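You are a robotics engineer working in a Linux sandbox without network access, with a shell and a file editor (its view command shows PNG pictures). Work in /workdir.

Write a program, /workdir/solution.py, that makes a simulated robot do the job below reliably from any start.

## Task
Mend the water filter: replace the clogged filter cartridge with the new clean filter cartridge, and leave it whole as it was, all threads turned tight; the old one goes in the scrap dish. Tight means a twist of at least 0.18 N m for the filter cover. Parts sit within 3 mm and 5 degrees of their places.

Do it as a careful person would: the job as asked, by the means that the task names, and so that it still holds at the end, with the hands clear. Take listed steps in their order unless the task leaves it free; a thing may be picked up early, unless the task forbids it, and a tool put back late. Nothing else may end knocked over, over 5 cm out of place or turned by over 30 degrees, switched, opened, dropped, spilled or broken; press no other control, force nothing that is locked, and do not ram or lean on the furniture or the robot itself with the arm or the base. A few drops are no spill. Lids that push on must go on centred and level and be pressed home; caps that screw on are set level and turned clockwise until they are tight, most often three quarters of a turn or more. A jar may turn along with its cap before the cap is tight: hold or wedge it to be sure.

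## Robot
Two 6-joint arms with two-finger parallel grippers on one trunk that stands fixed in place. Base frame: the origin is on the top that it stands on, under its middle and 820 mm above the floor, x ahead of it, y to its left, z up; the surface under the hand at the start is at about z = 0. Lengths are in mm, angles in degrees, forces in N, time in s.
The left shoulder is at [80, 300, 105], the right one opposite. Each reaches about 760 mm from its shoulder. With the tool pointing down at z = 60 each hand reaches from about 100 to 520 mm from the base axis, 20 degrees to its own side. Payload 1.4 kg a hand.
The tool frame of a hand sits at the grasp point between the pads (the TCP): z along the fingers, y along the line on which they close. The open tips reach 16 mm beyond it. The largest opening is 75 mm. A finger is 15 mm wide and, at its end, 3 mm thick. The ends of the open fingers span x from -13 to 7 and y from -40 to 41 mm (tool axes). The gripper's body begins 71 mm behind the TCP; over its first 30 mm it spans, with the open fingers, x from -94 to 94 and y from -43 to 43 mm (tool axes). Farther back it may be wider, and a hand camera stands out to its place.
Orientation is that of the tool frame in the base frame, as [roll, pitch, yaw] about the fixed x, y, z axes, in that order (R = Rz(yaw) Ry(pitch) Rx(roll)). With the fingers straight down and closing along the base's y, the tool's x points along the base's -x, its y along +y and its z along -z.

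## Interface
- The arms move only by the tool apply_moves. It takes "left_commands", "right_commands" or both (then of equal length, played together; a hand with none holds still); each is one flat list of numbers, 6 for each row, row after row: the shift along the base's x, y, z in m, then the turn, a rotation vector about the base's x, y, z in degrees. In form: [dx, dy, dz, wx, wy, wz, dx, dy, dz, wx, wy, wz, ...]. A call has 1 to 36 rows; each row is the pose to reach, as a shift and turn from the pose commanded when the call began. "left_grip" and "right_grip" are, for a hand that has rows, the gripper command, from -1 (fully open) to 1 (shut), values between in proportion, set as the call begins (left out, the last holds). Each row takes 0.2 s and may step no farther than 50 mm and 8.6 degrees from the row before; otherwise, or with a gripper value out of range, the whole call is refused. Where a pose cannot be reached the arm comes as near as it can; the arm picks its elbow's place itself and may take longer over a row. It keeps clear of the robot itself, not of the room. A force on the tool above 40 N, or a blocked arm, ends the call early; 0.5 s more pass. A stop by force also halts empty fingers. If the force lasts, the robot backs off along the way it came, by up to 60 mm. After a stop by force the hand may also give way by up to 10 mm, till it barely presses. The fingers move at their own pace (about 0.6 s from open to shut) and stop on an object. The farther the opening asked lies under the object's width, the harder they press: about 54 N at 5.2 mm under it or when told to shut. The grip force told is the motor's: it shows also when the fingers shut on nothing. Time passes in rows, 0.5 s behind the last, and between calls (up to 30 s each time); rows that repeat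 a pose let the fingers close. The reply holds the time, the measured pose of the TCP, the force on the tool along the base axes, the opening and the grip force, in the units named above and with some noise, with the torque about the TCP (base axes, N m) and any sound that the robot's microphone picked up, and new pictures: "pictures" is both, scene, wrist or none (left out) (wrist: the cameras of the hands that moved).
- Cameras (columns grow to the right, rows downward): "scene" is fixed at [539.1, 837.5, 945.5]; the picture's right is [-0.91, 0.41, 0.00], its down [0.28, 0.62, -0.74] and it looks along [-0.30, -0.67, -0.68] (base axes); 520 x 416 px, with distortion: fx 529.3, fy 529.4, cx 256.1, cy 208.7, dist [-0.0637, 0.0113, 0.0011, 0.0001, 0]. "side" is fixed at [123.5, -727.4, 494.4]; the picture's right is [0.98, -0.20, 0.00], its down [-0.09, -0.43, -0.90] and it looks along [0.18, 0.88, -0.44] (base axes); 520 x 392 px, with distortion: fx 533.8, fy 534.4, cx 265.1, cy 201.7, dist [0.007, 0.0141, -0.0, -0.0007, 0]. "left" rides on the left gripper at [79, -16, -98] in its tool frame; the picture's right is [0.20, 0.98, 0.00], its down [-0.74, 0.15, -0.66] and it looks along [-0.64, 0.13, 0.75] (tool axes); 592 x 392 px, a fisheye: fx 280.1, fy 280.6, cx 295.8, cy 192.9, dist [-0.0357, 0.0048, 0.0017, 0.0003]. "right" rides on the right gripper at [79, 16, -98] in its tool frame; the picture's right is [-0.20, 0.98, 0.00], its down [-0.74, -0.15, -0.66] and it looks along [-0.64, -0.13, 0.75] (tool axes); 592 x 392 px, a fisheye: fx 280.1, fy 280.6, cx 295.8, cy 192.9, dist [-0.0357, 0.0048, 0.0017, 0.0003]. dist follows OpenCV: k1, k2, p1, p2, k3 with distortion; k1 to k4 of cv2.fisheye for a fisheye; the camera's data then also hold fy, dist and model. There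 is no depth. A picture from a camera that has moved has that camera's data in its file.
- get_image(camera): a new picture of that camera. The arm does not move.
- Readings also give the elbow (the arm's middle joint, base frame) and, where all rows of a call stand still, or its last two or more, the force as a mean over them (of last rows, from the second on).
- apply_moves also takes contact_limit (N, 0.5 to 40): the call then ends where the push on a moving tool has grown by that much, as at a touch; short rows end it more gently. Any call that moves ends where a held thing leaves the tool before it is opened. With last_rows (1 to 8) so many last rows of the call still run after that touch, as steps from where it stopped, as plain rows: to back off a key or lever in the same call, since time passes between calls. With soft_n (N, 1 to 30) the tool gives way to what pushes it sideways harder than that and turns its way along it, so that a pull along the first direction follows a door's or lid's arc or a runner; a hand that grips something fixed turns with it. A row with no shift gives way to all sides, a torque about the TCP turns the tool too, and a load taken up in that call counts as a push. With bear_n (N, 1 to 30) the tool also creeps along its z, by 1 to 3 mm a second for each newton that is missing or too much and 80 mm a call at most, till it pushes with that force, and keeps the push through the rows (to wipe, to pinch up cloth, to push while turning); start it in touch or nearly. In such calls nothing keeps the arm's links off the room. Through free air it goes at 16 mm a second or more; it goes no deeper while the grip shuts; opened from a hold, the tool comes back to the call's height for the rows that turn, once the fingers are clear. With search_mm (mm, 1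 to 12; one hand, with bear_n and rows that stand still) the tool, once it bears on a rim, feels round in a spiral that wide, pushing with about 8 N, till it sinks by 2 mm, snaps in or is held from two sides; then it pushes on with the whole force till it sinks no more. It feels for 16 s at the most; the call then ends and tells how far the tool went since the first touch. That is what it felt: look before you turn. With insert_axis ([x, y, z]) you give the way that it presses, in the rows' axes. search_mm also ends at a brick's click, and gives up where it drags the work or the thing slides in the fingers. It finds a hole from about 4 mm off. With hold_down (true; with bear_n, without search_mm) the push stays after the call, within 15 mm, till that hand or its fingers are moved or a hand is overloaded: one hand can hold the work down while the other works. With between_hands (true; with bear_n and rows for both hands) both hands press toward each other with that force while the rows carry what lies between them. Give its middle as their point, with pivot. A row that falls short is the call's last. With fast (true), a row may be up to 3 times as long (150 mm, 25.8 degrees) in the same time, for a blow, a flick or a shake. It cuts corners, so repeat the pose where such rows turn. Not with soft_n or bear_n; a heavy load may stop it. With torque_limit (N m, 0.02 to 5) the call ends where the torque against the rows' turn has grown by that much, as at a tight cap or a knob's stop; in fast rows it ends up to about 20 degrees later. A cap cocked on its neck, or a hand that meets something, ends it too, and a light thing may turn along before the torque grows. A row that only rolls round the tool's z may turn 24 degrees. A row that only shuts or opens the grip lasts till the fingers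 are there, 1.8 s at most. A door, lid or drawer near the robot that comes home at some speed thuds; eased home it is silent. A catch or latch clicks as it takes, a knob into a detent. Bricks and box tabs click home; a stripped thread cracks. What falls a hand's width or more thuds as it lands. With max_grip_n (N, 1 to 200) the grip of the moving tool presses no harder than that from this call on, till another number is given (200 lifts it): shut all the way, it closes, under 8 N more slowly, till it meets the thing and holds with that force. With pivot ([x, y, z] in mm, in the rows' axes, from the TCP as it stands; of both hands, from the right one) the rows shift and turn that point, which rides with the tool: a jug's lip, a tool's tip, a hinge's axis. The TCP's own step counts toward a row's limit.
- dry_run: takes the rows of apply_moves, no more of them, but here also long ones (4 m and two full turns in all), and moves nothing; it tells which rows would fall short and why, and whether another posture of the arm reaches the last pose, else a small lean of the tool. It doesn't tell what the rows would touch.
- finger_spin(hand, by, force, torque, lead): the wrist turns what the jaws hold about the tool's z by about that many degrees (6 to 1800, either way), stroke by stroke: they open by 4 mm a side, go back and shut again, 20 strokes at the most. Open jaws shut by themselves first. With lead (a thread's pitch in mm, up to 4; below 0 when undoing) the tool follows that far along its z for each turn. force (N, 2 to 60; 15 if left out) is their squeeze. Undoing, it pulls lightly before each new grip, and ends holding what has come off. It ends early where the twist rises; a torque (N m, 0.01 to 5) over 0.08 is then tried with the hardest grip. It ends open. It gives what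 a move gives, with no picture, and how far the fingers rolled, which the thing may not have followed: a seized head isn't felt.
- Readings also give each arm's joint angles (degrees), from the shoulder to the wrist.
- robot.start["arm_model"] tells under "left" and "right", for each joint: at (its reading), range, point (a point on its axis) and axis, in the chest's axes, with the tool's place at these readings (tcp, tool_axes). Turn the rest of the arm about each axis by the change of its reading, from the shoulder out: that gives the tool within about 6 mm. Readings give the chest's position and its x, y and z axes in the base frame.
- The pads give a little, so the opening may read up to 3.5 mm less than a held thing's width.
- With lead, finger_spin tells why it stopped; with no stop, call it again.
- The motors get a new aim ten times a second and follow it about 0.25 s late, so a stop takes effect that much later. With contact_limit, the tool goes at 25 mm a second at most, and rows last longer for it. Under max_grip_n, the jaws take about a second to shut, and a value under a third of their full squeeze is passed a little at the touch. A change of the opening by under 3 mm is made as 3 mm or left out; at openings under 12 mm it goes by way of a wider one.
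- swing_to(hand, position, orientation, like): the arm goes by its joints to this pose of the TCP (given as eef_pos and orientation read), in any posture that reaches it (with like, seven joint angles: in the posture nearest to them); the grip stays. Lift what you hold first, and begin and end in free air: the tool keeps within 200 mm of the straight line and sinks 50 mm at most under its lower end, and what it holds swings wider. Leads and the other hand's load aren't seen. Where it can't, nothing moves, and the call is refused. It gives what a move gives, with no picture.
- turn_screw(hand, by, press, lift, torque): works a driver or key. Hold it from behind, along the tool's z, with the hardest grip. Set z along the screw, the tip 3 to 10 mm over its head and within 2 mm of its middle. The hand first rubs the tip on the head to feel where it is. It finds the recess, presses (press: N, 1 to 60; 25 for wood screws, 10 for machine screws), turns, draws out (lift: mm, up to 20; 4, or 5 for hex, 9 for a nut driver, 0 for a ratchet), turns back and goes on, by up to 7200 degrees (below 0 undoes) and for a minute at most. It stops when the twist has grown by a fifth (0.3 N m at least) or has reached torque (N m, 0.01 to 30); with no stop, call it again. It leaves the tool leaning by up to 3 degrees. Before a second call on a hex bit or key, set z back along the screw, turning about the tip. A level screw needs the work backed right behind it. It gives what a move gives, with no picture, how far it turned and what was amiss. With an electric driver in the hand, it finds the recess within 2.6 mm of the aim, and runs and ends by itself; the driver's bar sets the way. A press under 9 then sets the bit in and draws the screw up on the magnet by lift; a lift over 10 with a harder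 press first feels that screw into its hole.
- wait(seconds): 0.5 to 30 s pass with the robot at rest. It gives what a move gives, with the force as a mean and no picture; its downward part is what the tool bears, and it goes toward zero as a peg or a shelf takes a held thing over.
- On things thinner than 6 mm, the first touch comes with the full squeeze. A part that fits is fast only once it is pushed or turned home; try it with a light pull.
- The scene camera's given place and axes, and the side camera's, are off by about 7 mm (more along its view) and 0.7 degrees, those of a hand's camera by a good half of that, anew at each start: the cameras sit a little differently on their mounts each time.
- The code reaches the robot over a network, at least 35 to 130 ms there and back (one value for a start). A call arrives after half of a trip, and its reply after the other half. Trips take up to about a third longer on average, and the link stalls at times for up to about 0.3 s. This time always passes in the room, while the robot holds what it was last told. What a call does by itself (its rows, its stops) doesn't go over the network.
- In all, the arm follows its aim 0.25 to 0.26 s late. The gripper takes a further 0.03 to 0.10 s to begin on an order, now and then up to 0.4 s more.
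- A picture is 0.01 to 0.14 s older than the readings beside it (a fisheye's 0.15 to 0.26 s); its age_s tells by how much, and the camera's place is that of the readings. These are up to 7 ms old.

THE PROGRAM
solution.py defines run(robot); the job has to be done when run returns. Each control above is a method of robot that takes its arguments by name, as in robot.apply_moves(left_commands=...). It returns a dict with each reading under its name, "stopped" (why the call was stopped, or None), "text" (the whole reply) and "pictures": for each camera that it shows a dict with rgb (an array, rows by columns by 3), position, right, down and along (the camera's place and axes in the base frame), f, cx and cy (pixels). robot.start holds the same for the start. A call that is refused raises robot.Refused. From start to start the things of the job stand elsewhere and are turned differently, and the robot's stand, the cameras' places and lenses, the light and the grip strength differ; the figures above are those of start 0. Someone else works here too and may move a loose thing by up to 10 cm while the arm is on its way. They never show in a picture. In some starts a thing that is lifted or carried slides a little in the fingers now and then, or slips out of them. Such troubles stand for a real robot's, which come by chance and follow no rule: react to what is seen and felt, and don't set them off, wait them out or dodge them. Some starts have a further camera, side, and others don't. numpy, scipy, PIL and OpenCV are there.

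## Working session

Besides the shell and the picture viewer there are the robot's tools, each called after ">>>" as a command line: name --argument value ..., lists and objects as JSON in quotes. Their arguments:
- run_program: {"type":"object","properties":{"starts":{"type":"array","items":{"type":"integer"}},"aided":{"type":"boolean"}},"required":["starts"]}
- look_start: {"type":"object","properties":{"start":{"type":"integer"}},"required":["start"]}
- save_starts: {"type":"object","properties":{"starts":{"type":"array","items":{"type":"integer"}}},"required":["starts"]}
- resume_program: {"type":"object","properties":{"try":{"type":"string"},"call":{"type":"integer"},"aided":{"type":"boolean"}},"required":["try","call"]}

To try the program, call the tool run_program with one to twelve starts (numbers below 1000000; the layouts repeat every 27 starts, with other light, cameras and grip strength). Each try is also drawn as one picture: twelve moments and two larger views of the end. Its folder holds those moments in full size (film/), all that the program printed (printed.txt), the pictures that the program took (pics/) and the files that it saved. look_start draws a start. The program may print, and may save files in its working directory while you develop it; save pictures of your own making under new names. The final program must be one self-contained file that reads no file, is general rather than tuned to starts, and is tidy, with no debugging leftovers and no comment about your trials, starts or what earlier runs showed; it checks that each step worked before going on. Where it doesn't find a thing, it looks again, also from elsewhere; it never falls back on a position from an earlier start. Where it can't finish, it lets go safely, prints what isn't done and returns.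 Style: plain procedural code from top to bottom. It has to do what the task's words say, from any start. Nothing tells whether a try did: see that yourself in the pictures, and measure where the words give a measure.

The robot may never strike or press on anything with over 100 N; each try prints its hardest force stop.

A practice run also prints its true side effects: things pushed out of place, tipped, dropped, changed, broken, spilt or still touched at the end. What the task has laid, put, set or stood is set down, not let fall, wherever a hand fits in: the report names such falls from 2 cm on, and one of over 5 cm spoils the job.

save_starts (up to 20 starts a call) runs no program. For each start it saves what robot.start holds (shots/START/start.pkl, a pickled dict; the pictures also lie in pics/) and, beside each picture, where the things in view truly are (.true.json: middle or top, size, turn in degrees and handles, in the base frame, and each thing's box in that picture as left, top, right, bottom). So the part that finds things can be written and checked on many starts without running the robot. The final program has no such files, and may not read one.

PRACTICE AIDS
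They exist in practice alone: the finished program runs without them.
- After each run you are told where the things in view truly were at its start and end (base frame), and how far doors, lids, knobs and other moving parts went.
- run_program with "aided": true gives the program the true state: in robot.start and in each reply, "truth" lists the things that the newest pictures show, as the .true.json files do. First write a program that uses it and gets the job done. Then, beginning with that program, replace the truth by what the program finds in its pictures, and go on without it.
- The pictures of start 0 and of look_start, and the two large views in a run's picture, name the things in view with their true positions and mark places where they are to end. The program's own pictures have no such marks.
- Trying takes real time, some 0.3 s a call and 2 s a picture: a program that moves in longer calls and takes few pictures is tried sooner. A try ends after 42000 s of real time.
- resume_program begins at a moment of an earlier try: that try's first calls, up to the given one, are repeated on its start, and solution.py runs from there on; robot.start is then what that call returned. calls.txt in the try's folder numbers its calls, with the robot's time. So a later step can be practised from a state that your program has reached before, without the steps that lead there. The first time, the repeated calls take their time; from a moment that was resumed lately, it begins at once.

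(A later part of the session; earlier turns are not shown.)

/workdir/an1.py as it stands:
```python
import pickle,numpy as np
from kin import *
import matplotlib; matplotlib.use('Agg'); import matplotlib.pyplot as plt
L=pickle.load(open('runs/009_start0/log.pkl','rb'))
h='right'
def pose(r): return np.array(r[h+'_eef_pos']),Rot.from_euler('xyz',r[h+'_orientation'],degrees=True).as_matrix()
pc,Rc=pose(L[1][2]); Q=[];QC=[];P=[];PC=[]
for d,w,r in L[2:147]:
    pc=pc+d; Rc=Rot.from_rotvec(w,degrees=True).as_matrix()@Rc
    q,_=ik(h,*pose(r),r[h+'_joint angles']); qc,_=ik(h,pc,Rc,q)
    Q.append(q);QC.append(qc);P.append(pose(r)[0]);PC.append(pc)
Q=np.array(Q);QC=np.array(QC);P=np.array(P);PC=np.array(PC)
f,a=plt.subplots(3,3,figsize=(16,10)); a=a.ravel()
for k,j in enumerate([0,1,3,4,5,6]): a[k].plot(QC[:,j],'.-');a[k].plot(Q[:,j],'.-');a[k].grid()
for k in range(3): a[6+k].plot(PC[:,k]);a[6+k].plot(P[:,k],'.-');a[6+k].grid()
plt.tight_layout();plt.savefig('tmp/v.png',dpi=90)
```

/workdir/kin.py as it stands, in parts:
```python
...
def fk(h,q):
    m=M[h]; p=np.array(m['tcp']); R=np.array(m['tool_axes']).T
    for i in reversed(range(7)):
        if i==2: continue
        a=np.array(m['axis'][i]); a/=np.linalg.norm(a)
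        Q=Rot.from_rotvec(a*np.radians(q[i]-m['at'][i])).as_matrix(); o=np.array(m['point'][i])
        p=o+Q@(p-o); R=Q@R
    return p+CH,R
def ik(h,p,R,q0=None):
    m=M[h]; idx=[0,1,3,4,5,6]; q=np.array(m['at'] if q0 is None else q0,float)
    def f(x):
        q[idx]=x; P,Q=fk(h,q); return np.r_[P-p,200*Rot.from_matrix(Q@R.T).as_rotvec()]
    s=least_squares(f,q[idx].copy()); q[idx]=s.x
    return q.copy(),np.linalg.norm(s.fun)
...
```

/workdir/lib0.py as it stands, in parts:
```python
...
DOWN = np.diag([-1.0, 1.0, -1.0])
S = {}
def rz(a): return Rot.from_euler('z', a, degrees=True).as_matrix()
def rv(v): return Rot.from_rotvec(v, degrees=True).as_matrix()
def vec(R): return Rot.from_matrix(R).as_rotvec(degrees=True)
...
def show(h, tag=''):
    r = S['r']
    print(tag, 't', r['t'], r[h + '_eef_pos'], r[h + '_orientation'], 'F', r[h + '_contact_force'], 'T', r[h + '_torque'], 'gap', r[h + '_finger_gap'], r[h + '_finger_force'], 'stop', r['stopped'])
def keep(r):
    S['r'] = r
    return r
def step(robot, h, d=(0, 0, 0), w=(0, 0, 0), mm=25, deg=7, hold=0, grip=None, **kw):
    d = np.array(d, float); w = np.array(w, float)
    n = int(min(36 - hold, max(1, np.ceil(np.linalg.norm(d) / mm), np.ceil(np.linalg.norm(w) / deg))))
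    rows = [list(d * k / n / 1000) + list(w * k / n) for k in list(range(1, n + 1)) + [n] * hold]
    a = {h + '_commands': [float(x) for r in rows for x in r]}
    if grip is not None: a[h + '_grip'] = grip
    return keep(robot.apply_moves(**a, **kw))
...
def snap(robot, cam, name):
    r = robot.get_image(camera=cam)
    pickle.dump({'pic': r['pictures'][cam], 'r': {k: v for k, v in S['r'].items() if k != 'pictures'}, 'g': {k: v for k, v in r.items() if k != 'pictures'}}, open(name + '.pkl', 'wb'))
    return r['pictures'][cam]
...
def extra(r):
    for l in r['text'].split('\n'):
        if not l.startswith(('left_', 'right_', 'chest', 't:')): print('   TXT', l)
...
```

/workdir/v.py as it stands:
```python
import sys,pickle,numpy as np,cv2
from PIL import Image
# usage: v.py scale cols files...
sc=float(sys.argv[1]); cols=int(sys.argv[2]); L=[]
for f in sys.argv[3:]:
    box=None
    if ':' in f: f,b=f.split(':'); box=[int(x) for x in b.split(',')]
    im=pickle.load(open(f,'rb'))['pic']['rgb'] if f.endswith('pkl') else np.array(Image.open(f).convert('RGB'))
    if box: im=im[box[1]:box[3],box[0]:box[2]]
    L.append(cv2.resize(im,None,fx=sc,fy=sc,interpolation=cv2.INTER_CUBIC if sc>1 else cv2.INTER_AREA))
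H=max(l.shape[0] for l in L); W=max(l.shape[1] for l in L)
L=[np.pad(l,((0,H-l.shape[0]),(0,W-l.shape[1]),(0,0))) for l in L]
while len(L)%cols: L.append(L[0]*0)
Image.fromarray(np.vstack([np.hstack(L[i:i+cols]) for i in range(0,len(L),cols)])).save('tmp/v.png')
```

View /workdir/tmp/v.png

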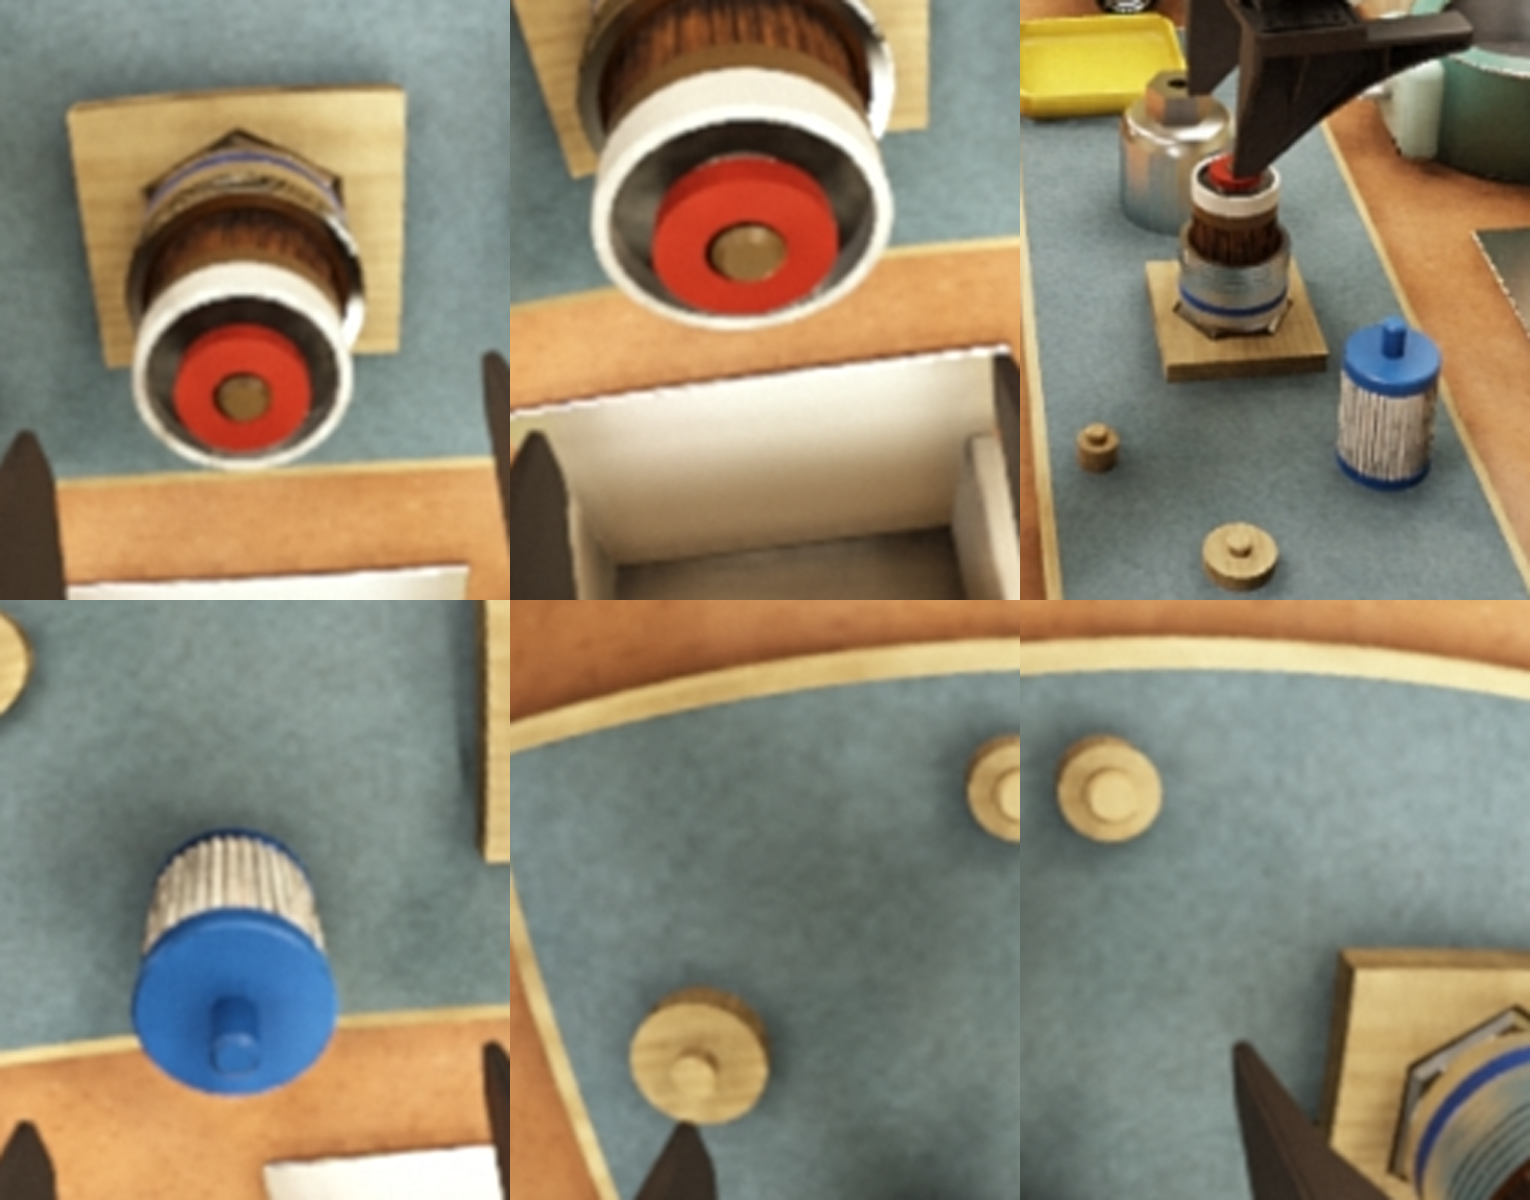

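```bash
cd /workdir; cat > plot.py <<'E'
import numpy as np,cv2
COL=[(200,0,0),(0,0,220),(0,150,0),(0,0,0),(180,0,180),(0,160,160)]
def panel(ys,title='',W=420,H=240,x=None):
    im=np.full((H,W,3),255,np.uint8); lo=min(np.nanmin(y) for y in ys); hi=max(np.nanmax(y) for y in ys)+1e-9
    for k,y in enumerate(ys):
        xx=np.arange(len(y)) if x is None else np.array(x)
        P=np.c_[45+(xx-xx.min())/max(1e-9,np.ptp(xx))*(W-50),H-8-(np.array(y)-lo)/(hi-lo)*(H-24)].astype(np.int32)
        if x is None: cv2.polylines(im,[P],False,COL[k%6],1,cv2.LINE_AA)
        for p in P: cv2.circle(im,tuple(int(v) for v in p),1,COL[k%6],-1)
    for t,y in ((f'{hi:.2f}',22),(f'{lo:.2f}',H-6)): cv2.putText(im,t,(0,y),0,0.38,(0,0,0),1)
    cv2.putText(im,title,(W//2,12),0,0.45,(0,0,0),1); return im
def save(P,cols=3):
    while len(P)%cols: P.append(P[0]*0+255)
    cv2.imwrite('/workdir/tmp/v.png',np.vstack([np.hstack(P[i:i+cols]) for i in range(0,len(P),cols)]))
E
sed -i '/matplotlib/d; /^f,a=/,$d' an1.py; cat >> an1.py <<'E'
from plot import *
save([panel([QC[:,j],Q[:,j]],'J%d'%j) for j in [0,1,3,4,5,6]]+[panel([PC[:,k],P[:,k]],'xyz'[k]) for k in range(3)])
E
python3 an1.py
```

```text
(no output)
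```

View /workdir/tmp/v.png

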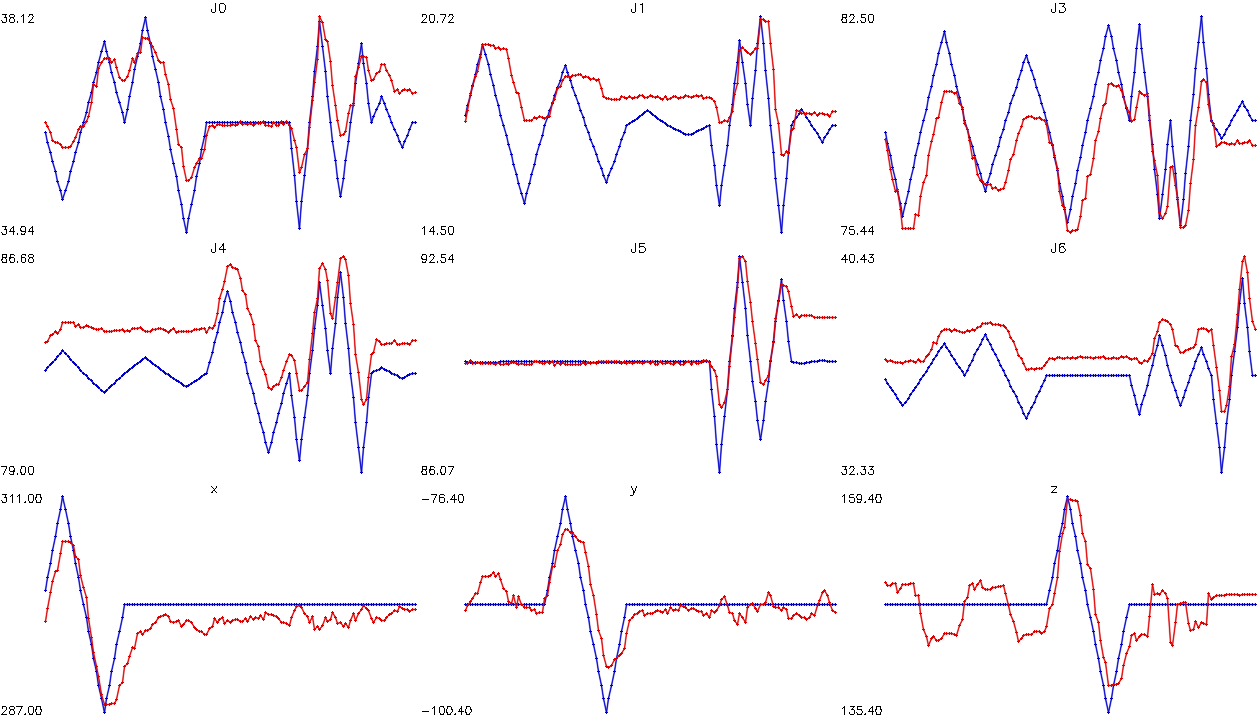

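```bash
cd /workdir; cat >> an1.py <<'E'
E=QC-Q
for j in [0,1,3,4,5,6]:
    dq=np.diff(Q[:,j]); dc=np.diff(QC[:,j]); e=E[1:,j]
    up=(dq>0.12)&(dc>0); dn=(dq<-0.12)&(dc<0)
    print(j,'up',e[up].mean().round(2),e[up].std().round(2),'dn',e[dn].mean().round(2),e[dn].std().round(2),'half',((e[up].mean()-e[dn].mean())/2).round(2),'max half',(np.ptp(e)/2).round(2))
print(np.round(np.c_[QC[64:96,3],Q[64:96,3]].T,2))
print(np.round(np.c_[QC[0:32,1],Q[0:32,1]].T,2))
# big moves
pc=PC[-1]
for d,w,r in L[147:]:
    pc=pc+d; Rc=Rot.from_rotvec(w,degrees=True).as_matrix()@Rc
    q,_=ik(h,*pose(r),r[h+'_joint angles']); qc,_=ik(h,pc,Rc,q)
    print(np.round((qc-q)[[0,1,3,4,5,6]],2),np.sign(q-Q[-1])[[0,1,3,4,5,6]].astype(int),'reach' in r['text']); Q=np.vstack([Q,q])
E
python3 an1.py; python3 v.py 0.5 5 runs/009_start0/v*.pkl
```

```text
0 up -0.01 0.2 dn -0.68 0.17 half 0.34 max half 0.6
1 up 0.01 0.31 dn -2.33 0.12 half 1.17 max half 1.62
3 up 1.9 0.22 dn 0.15 0.26 half 0.87 max half 1.47
4 up -0.77 0.24 dn -2.25 0.34 half 0.74 max half 1.2
5 up 0.01 0.17 dn -1.63 0.34 half 0.82 max half 1.16
6 up -0.59 0.14 dn -1.93 0.15 half 0.67 max half 1.01
[[78.68 78.28 77.86 77.45 77.03 76.61 76.19 75.76 76.19 76.61 77.03 77.45
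  77.86 78.28 78.68 79.09 79.49 79.88 80.28 80.67 81.05 81.44 81.82 82.2
  81.82 81.44 81.05 80.67 80.28 79.88 79.49 79.09]
 [78.37 78.29 77.93 77.52 76.78 76.32 76.25 75.48 75.44 75.49 75.5  75.51
  75.96 76.46 76.55 77.26 77.32 77.83 78.44 78.72 79.16 79.59 79.64 80.26
  80.3  80.22 80.2  80.24 80.08 79.84 79.52 79.35]]
[[17.86 18.15 18.44 18.73 19.02 19.32 19.61 19.91 19.61 19.32 19.02 18.73
  18.44 18.15 17.86 17.57 17.29 17.   16.72 16.44 16.16 15.88 15.6  15.33
  15.6  15.88 16.16 16.44 16.72 17.   17.29 17.57]
 [17.68 18.01 18.48 18.69 18.99 19.11 19.53 19.9  19.89 19.89 19.89 19.88
  19.78 19.8  19.75 19.78 19.76 19.49 19.   18.8  18.53 18.49 18.1  17.72
  17.72 17.72 17.72 17.79 17.78 17.83 17.79 17.78]]
[-0.58 -0.04  1.75 -2.23 -1.61 -1.77] [-1  1 -1 -1 -1 -1] False
[-0.5  -2.13  1.93 -2.4  -1.12 -0.17] [-1 -1  1 -1 -1  1] False
[ 0.09 -1.94  1.61 -2.07  0.46  0.08] [-1 -1  1 -1 -1  1] False
[-0.28  0.75 -0.75 -0.11 -2.15 -2.37] [ 1  1 -1  1 -1 -1] False
[-0.5   1.04 -1.04  0.71 -1.7  -2.41] [ 1  1 -1  1 -1 -1] False
[-0.39 -0.8  -0.06  0.21 -1.07 -2.42] [ 1 -1  1 -1  1 -1] False
[-0.22 -0.31 -0.51  0.55 -0.98 -2.36] [ 1 -1  1 -1 -1 -1] False
[ 0.17  0.2  -0.83  0.91 -0.68 -2.07] [ 1 -1  1 -1 -1 -1] False
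[-1.15  0.78 -0.63  0.02 -0.72 -0.89] [-1  1 -1  1  1  1] False
[-1.02 -1.36  1.32 -1.59 -1.29 -0.92] [-1 -1  1 -1 -1  1] False
[-0.72 -1.07 -0.45 -0.2  -1.4  -0.88] [-1 -1 -1  1 -1  1] False
[-0.7  -0.91  1.67 -2.17 -1.52 -1.32] [ 1 -1  1 -1  1  1] False
[-0.71  0.72 -0.98  0.27 -1.22 -2.13] [-1  1 -1  1 -1 -1] False
[-0.49 -2.13  1.94 -1.03 -0.71 -0.11] [-1 -1  1  1 -1  1] False
[-0.34 -0.2  -0.44  0.64 -0.98 -2.38] [ 1 -1  1  1 -1 -1] False
[-1.05 -1.14  1.19 -1.47 -0.61 -0.78] [-1 -1  1 -1  1  1] False
[-0.91 -0.19  0.85 -1.31 -0.64 -0.64] [-1 -1  1 -1  1  1] False
[-0.34 -0.39  0.21 -0.23 -0.91 -2.48] [ 1 -1  1 -1 -1 -1] False
[-0.29 -1.65 -0.58  0.04 -0.53 -0.72] [ 1 -1 -1  1  1  1] False
[-0.86 -1.54  1.2  -1.82 -0.3  -0.69] [-1 -1  1 -1  1  1] False
[-1.15 -1.02 -0.83 -0.14 -0.64 -1.26] [-1 -1 -1  1 -1  1] False
[-0.2   0.45 -0.01 -0.71 -0.7  -1.97] [ 1  1 -1 -1  1 -1] False
[-0.3   0.1   0.83 -2.49 -0.75 -2.05] [ 1  1 -1 -1  1 -1] False
[-0.16  0.28  0.8  -2.71 -0.58 -1.87] [ 1  1 -1 -1  1 -1] False
[-0.8  -2.09  1.79 -0.95 -1.79 -1.02] [-1 -1  1  1 -1  1] False
```

View /workdir/tmp/v.png

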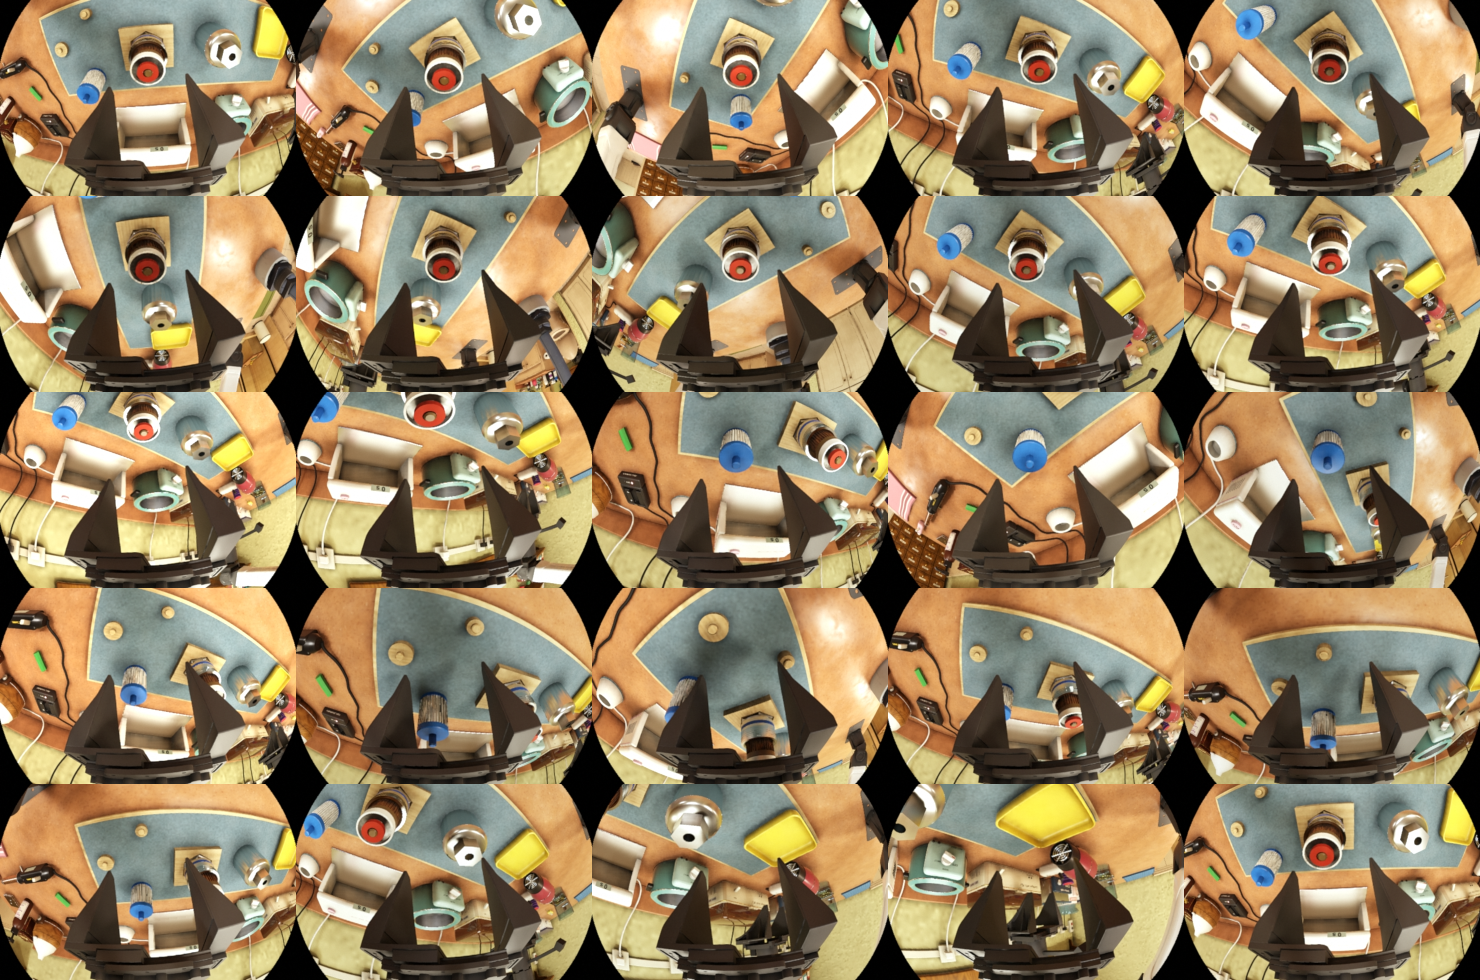

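```bash
cd /workdir; cat > vis0.py <<'E'
import numpy as np,cv2,pickle
from scipy.spatial.transform import Rotation as Rot
from scipy.optimize import least_squares
from scipy.ndimage import map_coordinates, gaussian_filter1d
def T_of(R,p):
    T=np.eye(4);T[:3,:3]=R;T[:3,3]=p;return T
def twist(x): return T_of(Rot.from_rotvec(x[3:6],degrees=True).as_matrix(),x[:3])
def untwist(T): return np.r_[T[:3,3],Rot.from_matrix(T[:3,:3]).as_rotvec(degrees=True)]
def app(T,P): return np.asarray(P)@T[:3,:3].T+T[:3,3]
inv=np.linalg.inv
def camT(pic):
    R=np.array([pic['right'],pic['down'],pic['along']]).T; u,_,v=np.linalg.svd(R)
    return T_of(u@v,pic['position'])
def proj(pic,Q):
    r=np.hypot(Q[...,0],Q[...,1])+1e-9; t=np.arctan2(r,Q[...,2]); k=pic['dist']; t2=t*t
    s=t*(1+t2*(k[0]+t2*(k[1]+t2*(k[2]+t2*k[3]))))/r
    return np.stack([pic['cx']+pic['f']*s*Q[...,0],pic['cy']+pic['fy']*s*Q[...,1]],-1)
def rays(pic,uv):
    uv=np.asarray(uv,float); x=(uv[...,0]-pic['cx'])/pic['f']; y=(uv[...,1]-pic['cy'])/pic['fy']; d=np.hypot(x,y)+1e-9; t=d.copy(); k=pic['dist']
    for _ in range(8):
        t2=t*t; t=d/(1+t2*(k[0]+t2*(k[1]+t2*(k[2]+t2*k[3]))))
    return np.stack([np.sin(t)*x/d,np.sin(t)*y/d,np.cos(t)],-1)
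def onplane(pic,T,uv,z):
    d=rays(pic,uv)@T[:3,:3].T; return T[:3,3]+d*((z-T[2,3])/d[...,2])[...,None]
def edges(F,uv,n,L):
    s=np.arange(-L-2,L+2.01,0.5); X=uv[:,None]+s[None,:,None]*n[:,None]
    v=map_coordinates(F,[X[...,1],X[...,0]],order=1,mode='nearest')
    g=gaussian_filter1d(v,1.6,axis=1,order=1)[:,3:-3]*2; s=s[3:-3]
    i=np.clip(g.argmax(1),1,len(s)-2); k=np.arange(len(i)); a,b,c=g[k,i-1],g[k,i],g[k,i+1]
    ok=(b>=a)&(b>=c)
    off=s[i]+0.25*np.clip((a-c)/np.minimum(a-2*b+c,-1e-9),-1,1)
    return uv+off[:,None]*n,np.where(ok,b,0)
def line(a,b,step):
    a=np.array(a,float);b=np.array(b,float);n=max(2,int(np.linalg.norm(b-a)/step));t=(np.arange(n)+.5)/n
    return a+t[:,None]*(b-a),np.tile((b-a)/np.linalg.norm(b-a),(n,1))
def normals(pic,Ti,P,D):
    uv=proj(pic,app(Ti,P)); t=proj(pic,app(Ti,P+0.1*D))-uv; t/=np.linalg.norm(t,axis=1)[:,None]+1e-12
    return uv,np.c_[-t[:,1],t[:,0]]
def circ(c,r,n=72):
    a=np.arange(n)*2*np.pi/n
    return np.array(c,float)+r*np.c_[np.cos(a),np.sin(a),0*a],np.c_[-np.sin(a),np.cos(a),0*a]
E
cat > an2.py <<'E'
from vis0 import *
import glob,sys
B=T_of(Rot.from_euler('z',-5,degrees=True).as_matrix(),[303,-89,0])
V=[pickle.load(open(f,'rb')) for f in sorted(glob.glob('runs/009_start0/v*.pkl'))]
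def model(g,c):
    x0,x1,y0,y1,bx,by,cx,cy,zm=g[:9]
    C=[(x0,y0),(x1,y0),(x1,y1),(x0,y1)]; n=[40,100,40,100]; P=[];D=[];S=[]
    for i in range(4):
        a=np.r_[C[i],zm];b=np.r_[C[(i+1)%4],zm];t=(np.arange(n[i])+1)/(n[i]+1)
        P.append(a+t[:,None]*(b-a));D.append(np.tile((b-a)/np.linalg.norm(b-a),(n[i],1)))
    C=[(cx-bx,cy-by),(cx-bx,cy+by),(cx+bx,cy+by),(cx+bx,cy-by)]
    vis=[c[0]<cx-bx,c[1]>cy+by,c[0]>cx+bx,c[1]<cy-by]
    for i in range(4):
        z=12 if vis[i] else g[9]
        a=np.r_[C[i],z];b=np.r_[C[(i+1)%4],z];t=(np.arange(20)+1)/21
        P.append(a+t[:,None]*(b-a));D.append(np.tile((b-a)/np.linalg.norm(b-a),(20,1)))
    return np.vstack(P),np.vstack(D)
g=np.array([-100,91,-198,344,40,40,0,0,12,29.])
def feat(pic):
    L=np.log(pic['rgb'].astype(float)+12); return L[...,0]-L[...,2], pic['rgb'].astype(float)[...,0]-pic['rgb'][...,2]
def match(v,T,L):
    pic=v['pic'];P,D=model(g,T[:3,3]);uv,n=normals(pic,inv(T),P,D)
    F,F2=feat(pic); e,s=edges(F2,uv,n,L)
    def at(X): return map_coordinates(F,[X[:,1],X[:,0]],order=1,mode='nearest')
    def br(X): return map_coordinates(pic['rgb'][...,1].astype(float),[X[:,1],X[:,0]],order=1,mode='nearest')
    ok=(s>8)&(at(e-3*n)<0.08)&(at(e+2*n)>0.2)&(br(e-3*n)>70)&(br(e+2*n)>100)&(e[:,0]>4)&(e[:,0]<587)&(e[:,1]>4)&(e[:,1]<387)&(np.hypot(*(e-[296,193]).T)<285)
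    return ok,e,n
def res(v,T,m,g):
    P,_=model(g,v['c']); return ((proj(v['pic'],app(inv(T),P[m[0]]))-m[1][m[0]])*m[2][m[0]]).sum(1)
for v in V: v['T0']=inv(B)@camT(v['pic']); v['T']=v['T0'].copy()
for it in range(3):
  for v in V:
    for L in ([20,12,6,3] if it==0 else [4,2]):
        m=match(v,v['T'],L); v['c']=v['T'][:3,3].copy(); T=v['T']
        s=least_squares(lambda x:np.r_[res(v,T@twist(x),m,g),0.03*untwist(inv(v['T0'])@T@twist(x))],np.zeros(6),loss='cauchy',f_scale=L/6)
        v['T']=T@twist(s.x); v['m']=m
  U=[v for v in V if v['m'][0].sum()>110]
  def f(x):
    G=g.copy(); G[[0,1,2,3,4,5,9]]=x[:7]
    return np.concatenate([res(v,v['T']@twist(x[7+6*k:13+6*k]),v['m'],G) for k,v in enumerate(U)]+[[(G[1]-G[0]-192)*10]])
  s=least_squares(f,np.r_[g[[0,1,2,3,4,5,9]],np.zeros(6*len(U))],loss='soft_l1',f_scale=0.4,max_nfev=10)
  g[[0,1,2,3,4,5,9]]=s.x[:7]
  for k,v in enumerate(U): v['T']=v['T']@twist(s.x[7+6*k:13+6*k])
  print(g.round(2),np.median(abs(s.fun)))
for k,v in enumerate(V):
    r=v['r'];Tt=inv(B)@T_of(Rot.from_euler('xyz',r['right_orientation'],degrees=True).as_matrix(),r['right_eef_pos'])
    Tn=v['T']@inv(v['T0'])@Tt
    print(k,v['m'][0].sum(),np.median(abs(res(v,v['T'],v['m'],g))).round(2),(Tn[:3,3]-Tt[:3,3]).round(1),Rot.from_matrix(Tn[:3,:3]@Tt[:3,:3].T).as_rotvec(degrees=True).round(2),r['right_joint angles'])
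pickle.dump((g,V),open('tmp/ba.pkl','wb'))
E
time python3 an2.py
```

```text
[ -99.86   90.29 -199.54  344.64   39.73   42.87    0.      0.     12.
   23.1 ] 0.10553709784535469
[-100.17   90.1  -199.81  344.98   39.8    43.74    0.      0.     12.
   22.77] 0.08749355282699081
[-101.2    90.66 -201.84  347.74   40.12   44.18    0.      0.     12.
   22.97] 0.08331696444847311
0 218 0.1 [-4.6  0.6  1.6] [0.69 0.41 1.36] [36.5, 18.5, 0.0, 78.3, 83.1, 90.3, 36.3]
1 194 0.08 [-5.   1.1  1.4] [0.87 0.32 1.76] [34.0, 16.3, 0.0, 84.9, 80.1, 89.9, 62.5]
2 168 0.1 [-3.9  2.9  2.4] [0.94 0.61 1.81] [33.3, 9.4, 0.0, 90.8, 79.4, 90.0, 93.6]
3 179 0.08 [-2.3 -0.9  1.1] [0.77 0.38 0.89] [38.7, 19.9, 0.0, 76.8, 82.8, 89.8, 10.8]
4 185 0.07 [-1.5 -1.4  0.2] [0.8  0.63 0.9 ] [43.5, 21.3, 0.0, 75.7, 83.3, 89.7, -16.7]
5 158 0.06 [-1.1 -2.6 -0.7] [0.75 1.01 1.01] [46.4, 20.3, 0.0, 78.6, 83.1, 89.8, -43.5]
6 170 0.1 [-0.3 -2.3 -0.1] [0.6  0.95 1.01] [48.0, 13.5, 0.0, 85.8, 80.9, 89.8, -71.9]
7 203 0.08 [ 1.2 -0.9 -0.5] [0.56 1.23 1.07] [48.1, 8.3, 0.0, 91.9, 79.7, 89.7, -101.8]
8 167 0.08 [-4.3  0.7  0.6] [0.82 0.62 1.72] [42.8, 19.9, 0.0, 76.7, 82.5, 90.6, 0.3]
9 135 0.07 [-4.1 -1.5  0.5] [0.25 0.54 1.86] [40.7, 8.7, 0.0, 91.7, 66.4, 90.5, 0.8]
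10 136 0.1 [-4.1 -0.8  1.3] [0.16 0.08 1.89] [40.7, 3.3, 0.0, 87.7, 69.1, 90.4, 0.9]
11 103 0.51 [-3.8  1.3 -1.7] [-0.48 -0.06  1.92] [40.7, 2.8, 0.0, 98.7, 48.2, 90.4, 1.1]
12 161 0.07 [-1.6 -2.4  1.1] [1.26 0.1  1.49] [19.6, 14.3, 0.0, 88.5, 75.8, 90.0, 0.3]
13 113 0.05 [-1.9  0.1  2.1] [ 1.09 -0.08  1.73] [12.7, 13.9, 0.0, 89.6, 76.8, 90.0, 51.0]
14 204 0.1 [-1.1 -4.6 -0.3] [1.18 0.38 1.04] [26.0, 11.8, 0.0, 91.6, 77.6, 90.0, -51.6]
15 171 0.1 [-5.4 -2.2  0.9] [1.22 0.31 1.75] [25.7, 1.4, 0.0, 102.5, 76.7, 90.1, 3.3]
16 160 0.05 [-5.6 -2.8 -0.3] [1.1  0.43 1.63] [24.9, 1.1, 0.0, 117.8, 60.3, 90.1, 5.0]
17 138 0.08 [-3.4 -5.  -1.6] [1.04 0.56 1.12] [31.9, 0.4, 0.0, 120.0, 59.9, 90.0, -35.7]
18 193 0.12 [-4.9 -3.3 -1.6] [1.31 0.19 1.38] [36.7, -1.1, 0.0, 107.8, 74.6, 90.3, 14.9]
19 152 0.08 [-6.5 -2.2 -0.2] [1.13 0.55 1.96] [32.3, -3.4, 0.0, 120.9, 62.4, 90.4, 31.6]
20 221 0.11 [-5.8 -0.6  0.2] [1.26 0.25 1.66] [31.5, -5.2, 0.0, 110.0, 75.0, 90.3, 31.8]
21 132 0.07 [-3.3 -0.1 -0.5] [0.34 0.38 1.34] [49.0, 22.6, 0.0, 73.2, 73.0, 90.9, 10.5]
22 90 0.47 [-2.3 -0.4 -4.8] [-0.48  0.06  1.74] [59.5, 25.5, 0.0, 72.7, 58.4, 93.9, 8.6]
23 48 0.37 [-2.9  0.5 -3.6] [-1.19 -0.05  1.38] [64.4, 29.4, 0.0, 72.7, 43.3, 95.2, 7.7]
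24 205 0.09 [-3.1  1.   0.1] [0.71 0.26 1.49] [37.8, 21.0, 0.0, 77.5, 81.0, 92.2, 36.4]
real	0m21.533s
user	0m24.203s
sys	0m0.658s
```

```bash
cd /workdir; cat > an3.py <<'E'
from vis0 import *
from kin import fk,ik
g,V=pickle.load(open('tmp/ba.pkl','rb'))
h='right'; idx=[0,1,3,4,5,6]
def pose(r): return np.array(r[h+'_eef_pos']),Rot.from_euler('xyz',r[h+'_orientation'],degrees=True).as_matrix()
L=pickle.load(open('runs/009_start0/log.pkl','rb'))
qp=np.array(L[146][2][h+'_joint angles']); sg=np.zeros(7)
for v in V:
    p,R=pose(v['r']); v['q'],_=ik(h,p,R,v['r'][h+'_joint angles']); v['M']=inv(T_of(R,p))@camT(v['pic'])
    d=v['q']-qp; sg=np.clip(sg+d/0.3,-1,1); v['s']=sg.copy(); qp=v['q']
M=V[0]['M']; print(untwist(M).round(2), np.std([untwist(inv(M)@v['M']) for v in V],0).round(2))
U=[v for k,v in enumerate(V) if k not in (11,22,23)]
def f(x,use):
    out=[]
    for v in U:
        q=v['q'].copy(); q[idx]+=x[:6]+use[0]*x[16:22]*v['s'][idx]
        a=np.radians(q[1]); b=np.radians(q[1]+q[3]-90)
        q[1]+=use[1]*x[22]*np.sin(a); 
        p,R=fk(h,q); T=T_of(R,p)@twist(x[6:12])@M
        B=T_of(Rot.from_euler('z',-5+x[14],degrees=True).as_matrix(),[303+x[12],-89+x[13],use[2]*x[25]])@twist(use[2]*np.r_[0,0,0,x[23:25],0])
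        O=v['T'].copy(); O[:3,3]=(O[:3,3]-[0,0,12])*(1+x[15]/100)+[0,0,12]; O=B@O
        E=T@inv(M); O=O@inv(M)
        out.append(np.r_[O[:3,3]-E[:3,3],4*Rot.from_matrix(O[:3,:3]@E[:3,:3].T).as_rotvec(degrees=True)])
    return np.r_[np.ravel(out),0.1*x]
for use in [(0,0,0),(1,0,0),(1,1,0),(1,1,1)]:
    s=least_squares(f,np.zeros(26),args=(use,)); r=s.fun[:-26].reshape(-1,6); x=s.x.round(2)
    print(use,'rms',(r.std(0)/[1,1,1,4,4,4]).round(2)); print('  dq',x[:6],'mount',x[6:12],'B',x[12:15],'scale',x[15],'\n  play',x[16:22],x[22:])
print((r/[1,1,1,4,4,4]).round(1))
E
time python3 an3.py
```

```text
[ 79.86  16.17 -98.85 -29.66 -36.24  96.73] [0.21 0.18 0.14 0.04 0.05 0.08]
(0, 0, 0) rms [0.66 0.57 0.68 0.2  0.16 0.28]
  dq [-0.2  -0.15  1.08 -1.1  -0.98 -0.76] mount [ 1.    0.08 -0.33 -0.05 -0.07 -0.83] B [ 0.48  0.46 -0.01] scale -2.02 
  play [0. 0. 0. 0. 0. 0.] [0. 0. 0. 0.]
(1, 0, 0) rms [0.45 0.4  0.64 0.19 0.15 0.1 ]
  dq [-0.19 -0.02  0.77 -0.94 -0.99 -0.84] mount [ 0.45  0.02  0.48 -0.05 -0.05 -0.85] B [1.19 1.05 0.13] scale -2.09 
  play [-0.15 -0.   -0.03 -0.1  -0.02 -0.14] [0. 0. 0. 0.]
(1, 1, 0) rms [0.46 0.41 0.59 0.16 0.15 0.1 ]
  dq [-0.2  -0.44  1.02 -0.92 -0.99 -0.83] mount [ 0.21  0.    1.13 -0.05 -0.03 -0.83] B [0.38 0.35 0.1 ] scale -2.25 
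  play [-0.15 -0.07 -0.06 -0.11 -0.02 -0.14] [0.68 0.   0.   0.  ]
(1, 1, 1) rms [0.38 0.38 0.46 0.13 0.15 0.11]
  dq [-0.62  0.04  0.92 -0.63 -1.5  -0.96] mount [-0.04 -0.12 -0.42  0.   -0.07 -0.87] B [-1.15 -0.82 -0.13] scale -2.47 
  play [-0.14 -0.03 -0.02 -0.09 -0.07 -0.14] [ 0.48 -0.04  0.75  0.42]
[[-0.2 -0.1 -0.2 -0.1 -0.1  0. ]
 [-0.5 -0.2  0.1  0.1 -0.2  0.1]
 [ 0.3  0.1  0.5  0.3  0.1  0.1]
 [ 0.2 -0.1  0.1 -0.1 -0.  -0.2]
 [ 0.2  0.3  0.1 -0.   0.  -0.1]
 [-0.5 -0.4 -0.1  0.   0.2  0.1]
 [ 0.1  0.1  0.3  0.  -0.1 -0. ]
 [ 0.9  0.4 -0.3  0.1  0.3  0. ]
 [-0.6  0.7  0.1 -0.  -0.  -0. ]
 [-0.1 -0.   0.4 -0.2  0.3 -0.1]
 [-0.2 -0.2  0.5 -0.3  0.1 -0.2]
 [ 0.3 -0.4  0.2  0.1  0.   0.1]
 [-0.   0.1  0.2 -0.1  0.  -0. ]
 [-0.7 -0.1 -0.2 -0.1 -0.   0. ]
 [-0.3  0.8  0.   0.  -0.1  0.2]
 [-0.1  0.3  0.7 -0.   0.2 -0.1]
 [ 0.2  0.1  0.1 -0.1 -0.   0.1]
 [ 0.  -0.9 -1.7  0.2 -0.3  0. ]
 [ 0.2 -0.4  0.2  0.1  0.1  0.2]
 [ 0.6 -0.3 -0.2  0.2 -0.   0. ]
 [-0.3  0.4 -0.3 -0.  -0.2 -0. ]
 [ 0.4 -0.2 -0.4 -0.1 -0.2 -0.2]]
real	0m5.050s
user	0m4.975s
sys	0m0.134s
```

```bash
cd /workdir; cat > e1.py <<'E'
def run(robot):
    keep(robot.start)
    h='right'
    def go(h,p,Rt,**k):
        q,R=pose(h); step(robot,h,np.array(p)-q,vec(Rt@R.T),hold=2,**k)
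    go(h,(370,-293,145),DOWN)
    go(h,(220,-260,160),DOWN)
    go(h,(150,-130,150),rz(90)@DOWN)
    for k,g in enumerate([-1,-0.6,-0.2,0.2,0.6,1]):
        step(robot,h,grip=g,hold=3); snap(robot,h,'f%d'%k); show(h)
    step(robot,h,grip=-0.2,hold=3)
    go('left',(370,293,145),DOWN)
    go('left',(220,260,160),DOWN)
    go('left',(170,130,150),rz(-70)@DOWN)
    go(h,(170,-80,190),rz(70)@rv([0,-20,0])@DOWN)
    go('left',(190,30,170),rz(-90)@rv([0,-50,0])@DOWN); show('left'); extra(S['r'])
    go(h,(190,-40,170),rz(130)@rv([0,-5,0])@DOWN); show(h); extra(S['r'])
    snap(robot,'left','l0'); snap(robot,'side','l1')
E
cat lib0.py e1.py > solution.py
cat > an4.py <<'E'
from vis0 import *
for s in range(0,27,2):
    d=pickle.load(open(f'shots/{s}/start.pkl','rb')); p=d['pictures']['right']
    M=inv(T_of(Rot.from_euler('xyz',d['right_orientation'],degrees=True).as_matrix(),d['right_eef_pos']))@camT(p)
    print(s,untwist(M).round(1),p['f'],p['cx'],p['cy'],p['rgb'].shape,p['model'],proj(p,app(inv(M),[[0,-39,16],[0,39,16]])).round(1).ravel())
E
python3 an4.py
```

```text
0 [ 79.8  16.2 -99.3 -29.6 -36.2  96.8] 280.1 295.8 192.9 (392, 592, 3) fisheye [224.1 177.1 372.1 152.2]
2 [ 79.6  16.8 -99.  -29.5 -36.3  96.8] 280.1 295.8 192.9 (392, 592, 3) fisheye [223.8 177.6 371.9 152.6]
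4 [ 79.4  16.4 -99.2 -29.6 -36.4  96.8] 280.1 295.8 192.9 (392, 592, 3) fisheye [224.2 176.4 372.4 151.4]
6 [ 79.7  16.3 -99.1 -29.5 -36.2  96.9] 280.1 295.8 192.9 (392, 592, 3) fisheye [224.5 177.8 372.7 152.8]
8 [ 79.7  16.5 -99.1 -29.5 -36.4  96.8] 280.1 295.8 192.9 (392, 592, 3) fisheye [224.3 177.  372.4 152.1]
10 [ 79.7  16.1 -99.2 -29.4 -36.3  96.8] 280.1 295.8 192.9 (392, 592, 3) fisheye [225.2 177.2 373.2 152.3]
12 [ 80.   16.6 -98.8 -29.4 -36.3  96.9] 280.1 295.8 192.9 (392, 592, 3) fisheye [224.4 178.3 372.6 153.3]
14 [ 79.7  16.5 -99.2 -29.6 -36.3  96.8] 280.1 295.8 192.9 (392, 592, 3) fisheye [224.3 177.  372.2 152. ]
16 [ 80.   16.5 -99.  -29.5 -36.2  97. ] 280.1 295.8 192.9 (392, 592, 3) fisheye [224.6 178.3 372.5 153.1]
18 [ 79.5  16.  -99.3 -29.5 -36.2  96.9] 280.1 295.8 192.9 (392, 592, 3) fisheye [224.9 177.  373.1 151.9]
20 [ 79.6  16.2 -99.3 -29.5 -36.2  96.9] 280.1 295.8 192.9 (392, 592, 3) fisheye [224.8 177.3 372.9 152.2]
22 [ 80.1  16.1 -98.9 -29.6 -36.2  96.7] 280.1 295.8 192.9 (392, 592, 3) fisheye [224.6 177.7 372.7 152.9]
24 [ 79.8  16.6 -99.  -29.6 -36.4  96.8] 280.1 295.8 192.9 (392, 592, 3) fisheye [223.8 177.  371.9 152. ]
26 [ 79.6  16.6 -98.9 -29.6 -36.1  97. ] 280.1 295.8 192.9 (392, 592, 3) fisheye [223.6 178.1 371.8 152.7]
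```

>>> run_program --starts '[4]' --aided true

```text
start 4: the program ran to its end; ended at 32 s after 24 calls; force stops 0; side effects: none; picture: runs/010_start4/film.png
truly, at the start (base frame, mm): clean filter cartridge middle [360.0, -124.0, 50.0], turned -86.0 degrees; filter cover middle [303.0, -20.0, 88.0], turned -86.0 degrees; filter scrap top [240.0, 248.0, 16.0], turned -86.0 degrees; roller heater switch middle [427.0, 337.0, 28.0], turned to -0.0 degrees (shut 0.0, open 50.0); rechargeable cell middle [401.0, -338.0, 8.0], turned -66.0 degrees; curling wand switch middle [296.0, -344.0, 44.0], turned to -0.0 degrees (shut 0.0, open 50.0); wax heat dial middle [410.0, 185.0, 40.0], turned to 0.0 degrees (shut 0.0, open 140.0); roller heater lid middle [491.0, 417.0, 102.0], turned to -0.0 degrees (shut 0.0, open 95.0); sprung minus contact middle [526.0, -338.0, 24.0], slid to -0.0 (shut 0.0, open 4.0); wax warmer middle [498.0, 192.0, 38.0], turned -86.0 degrees; curling wand middle [308.0, -444.0, 18.0], turned -86.0 degrees; curling wand cord middle [554.0, -242.0, 49.0]; battery charger middle [539.0, -337.0, 14.0], turned -86.0 degrees; roller heater middle [491.0, 417.0, 35.0], turned -86.0 degrees; hair dryer switch middle [316.0, 452.0, 48.0], turned to -0.0 degrees (shut 0.0, open 50.0); scrap dish middle [240.0, 248.0, 22.0], turned -86.0 degrees
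truly, at the end (base frame, mm): clean filter cartridge middle [360.0, -124.0, 50.0], turned -86.0 degrees; filter cover middle [303.0, -20.0, 88.0], turned -86.0 degrees; filter scrap top [240.0, 248.0, 16.0], turned -86.0 degrees; water filter housing middle [303.0, -20.0, 38.0], turned -86.0 degrees; water filter work board middle [292.0, 52.0, 15.0], turned -86.0 degrees; scrap dish middle [240.0, 248.0, 22.0], turned -86.0 degrees; wax heat dial middle [410.0, 185.0, 40.0], turned to 0.0 degrees (shut 0.0, open 140.0); wax warmer middle [498.0, 192.0, 38.0], turned -86.0 degrees; curling wand middle [308.0, -444.0, 18.0], turned -86.0 degrees; nail lamp button middle [547.0, -70.0, 109.0], slid to -0.0 (shut 0.0, open 3.0); nail lamp middle [523.0, -17.0, 53.0], turned -86.0 degrees; rechargeable cell middle [401.0, -338.0, 8.0], turned -66.0 degrees; roller heater switch middle [427.0, 337.0, 28.0], turned to -0.0 degrees (shut 0.0, open 50.0); hair dryer middle [301.0, 418.0, 36.0], turned -86.0 degrees; curling wand cord middle [554.0, -242.0, 49.0]; toothbrush charger middle [561.0, -195.0, 17.0], turned -86.0 degrees
truly, parts that move: roller heater switch turns from 0 (shut) to 50 (open) degrees: -0 at the start, -0 to -0 on the way, -0 at the end; curling wand switch turns from 0 (shut) to 50 (open) degrees: -0 at the start, -0 to -0 on the way, -0 at the end; wax heat dial turns from 0 (shut) to 140 (open) degrees: 0 at the start, 0 to 0 on the way, 0 at the end; roller heater lid turns from 0 (shut) to 95 (open) degrees: -0 at the start, -0 to -0 on the way, -0 at the end; sprung minus contact slides from 0 (shut) to 4 (open) mm: -0 at the start, -0 to -0 on the way, -0 at the end; hair dryer switch turns from 0 (shut) to 50 (open) degrees: -0 at the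 start, -0 to -0 on the way, -0 at the end; nail lamp button slides from 0 (shut) to 3 (open) mm: -0 at the start, -0 to -0 on the way, -0 at the end
 t 9.0 [139.3, -140.1, 143.2] [179.8, -2.2, -91.9] F [0.9, -2.7, -1.9] T [-0.02, 0.02, -0.03] gap 74.9 0.0 stop None
 t 10.9 [139.3, -140.1, 143.2] [179.8, -2.2, -91.7] F [0.4, -2.9, -1.0] T [-0.06, 0.03, -0.05] gap 60.2 0.0 stop None
 t 12.7 [139.3, -140.1, 143.2] [179.8, -2.2, -91.7] F [-0.5, -2.0, -1.7] T [-0.03, 0.07, -0.03] gap 45.1 0.1 stop None
 t 14.5 [139.3, -140.1, 143.2] [179.8, -2.2, -91.6] F [-0.6, -2.4, -1.0] T [-0.03, 0.05, -0.01] gap 30.1 0.1 stop None
 t 16.3 [139.3, -140.1, 143.2] [179.8, -2.2, -91.6] F [0.0, -1.2, -1.6] T [-0.02, 0.03, -0.01] gap 15.0 0.0 stop None
 t 18.2 [139.3, -140.1, 143.2] [179.8, -2.2, -91.6] F [-0.1, -2.0, -1.3] T [0.02, 0.06, -0.04] gap 0.0 39.5 stop None
 t 30.6 [197.1, 25.9, 174.9] [178.7, 49.9, 89.8] F [0.9, -0.8, 1.8] T [0.05, 0.02, 0.02] gap 74.9 0.0 stop None
   TXT left joints allow a turn about the tool's z of: [30.0, 0.0]
 t 31.7 [155.4, -113.7, 153.3] [-179.6, 0.1, -82.1] F [-1.1, -2.2, -2.4] T [-0.05, 0.0, -0.05] gap 45.4 0.1 stop None
   TXT right hand out of reach, approached as far as the arm can: row 2 (row 2: the arm would meet the other arm; short by 3.0 mm and 1.0 degrees)
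   TXT right joints allow a turn about the tool's z of: [0.0, -90.0]
```

```bash
cd /workdir; R=runs/010_start4; python3 v.py 1.6 3 $R/f0.pkl:130,120,470,360 $R/f2.pkl:130,120,470,360 $R/f4.pkl:130,120,470,360 $R/f5.pkl:130,120,470,360 $R/l0.pkl:130,60,470,300 $R/l1.pkl:100,50,440,290
```

```text
(no output)
```

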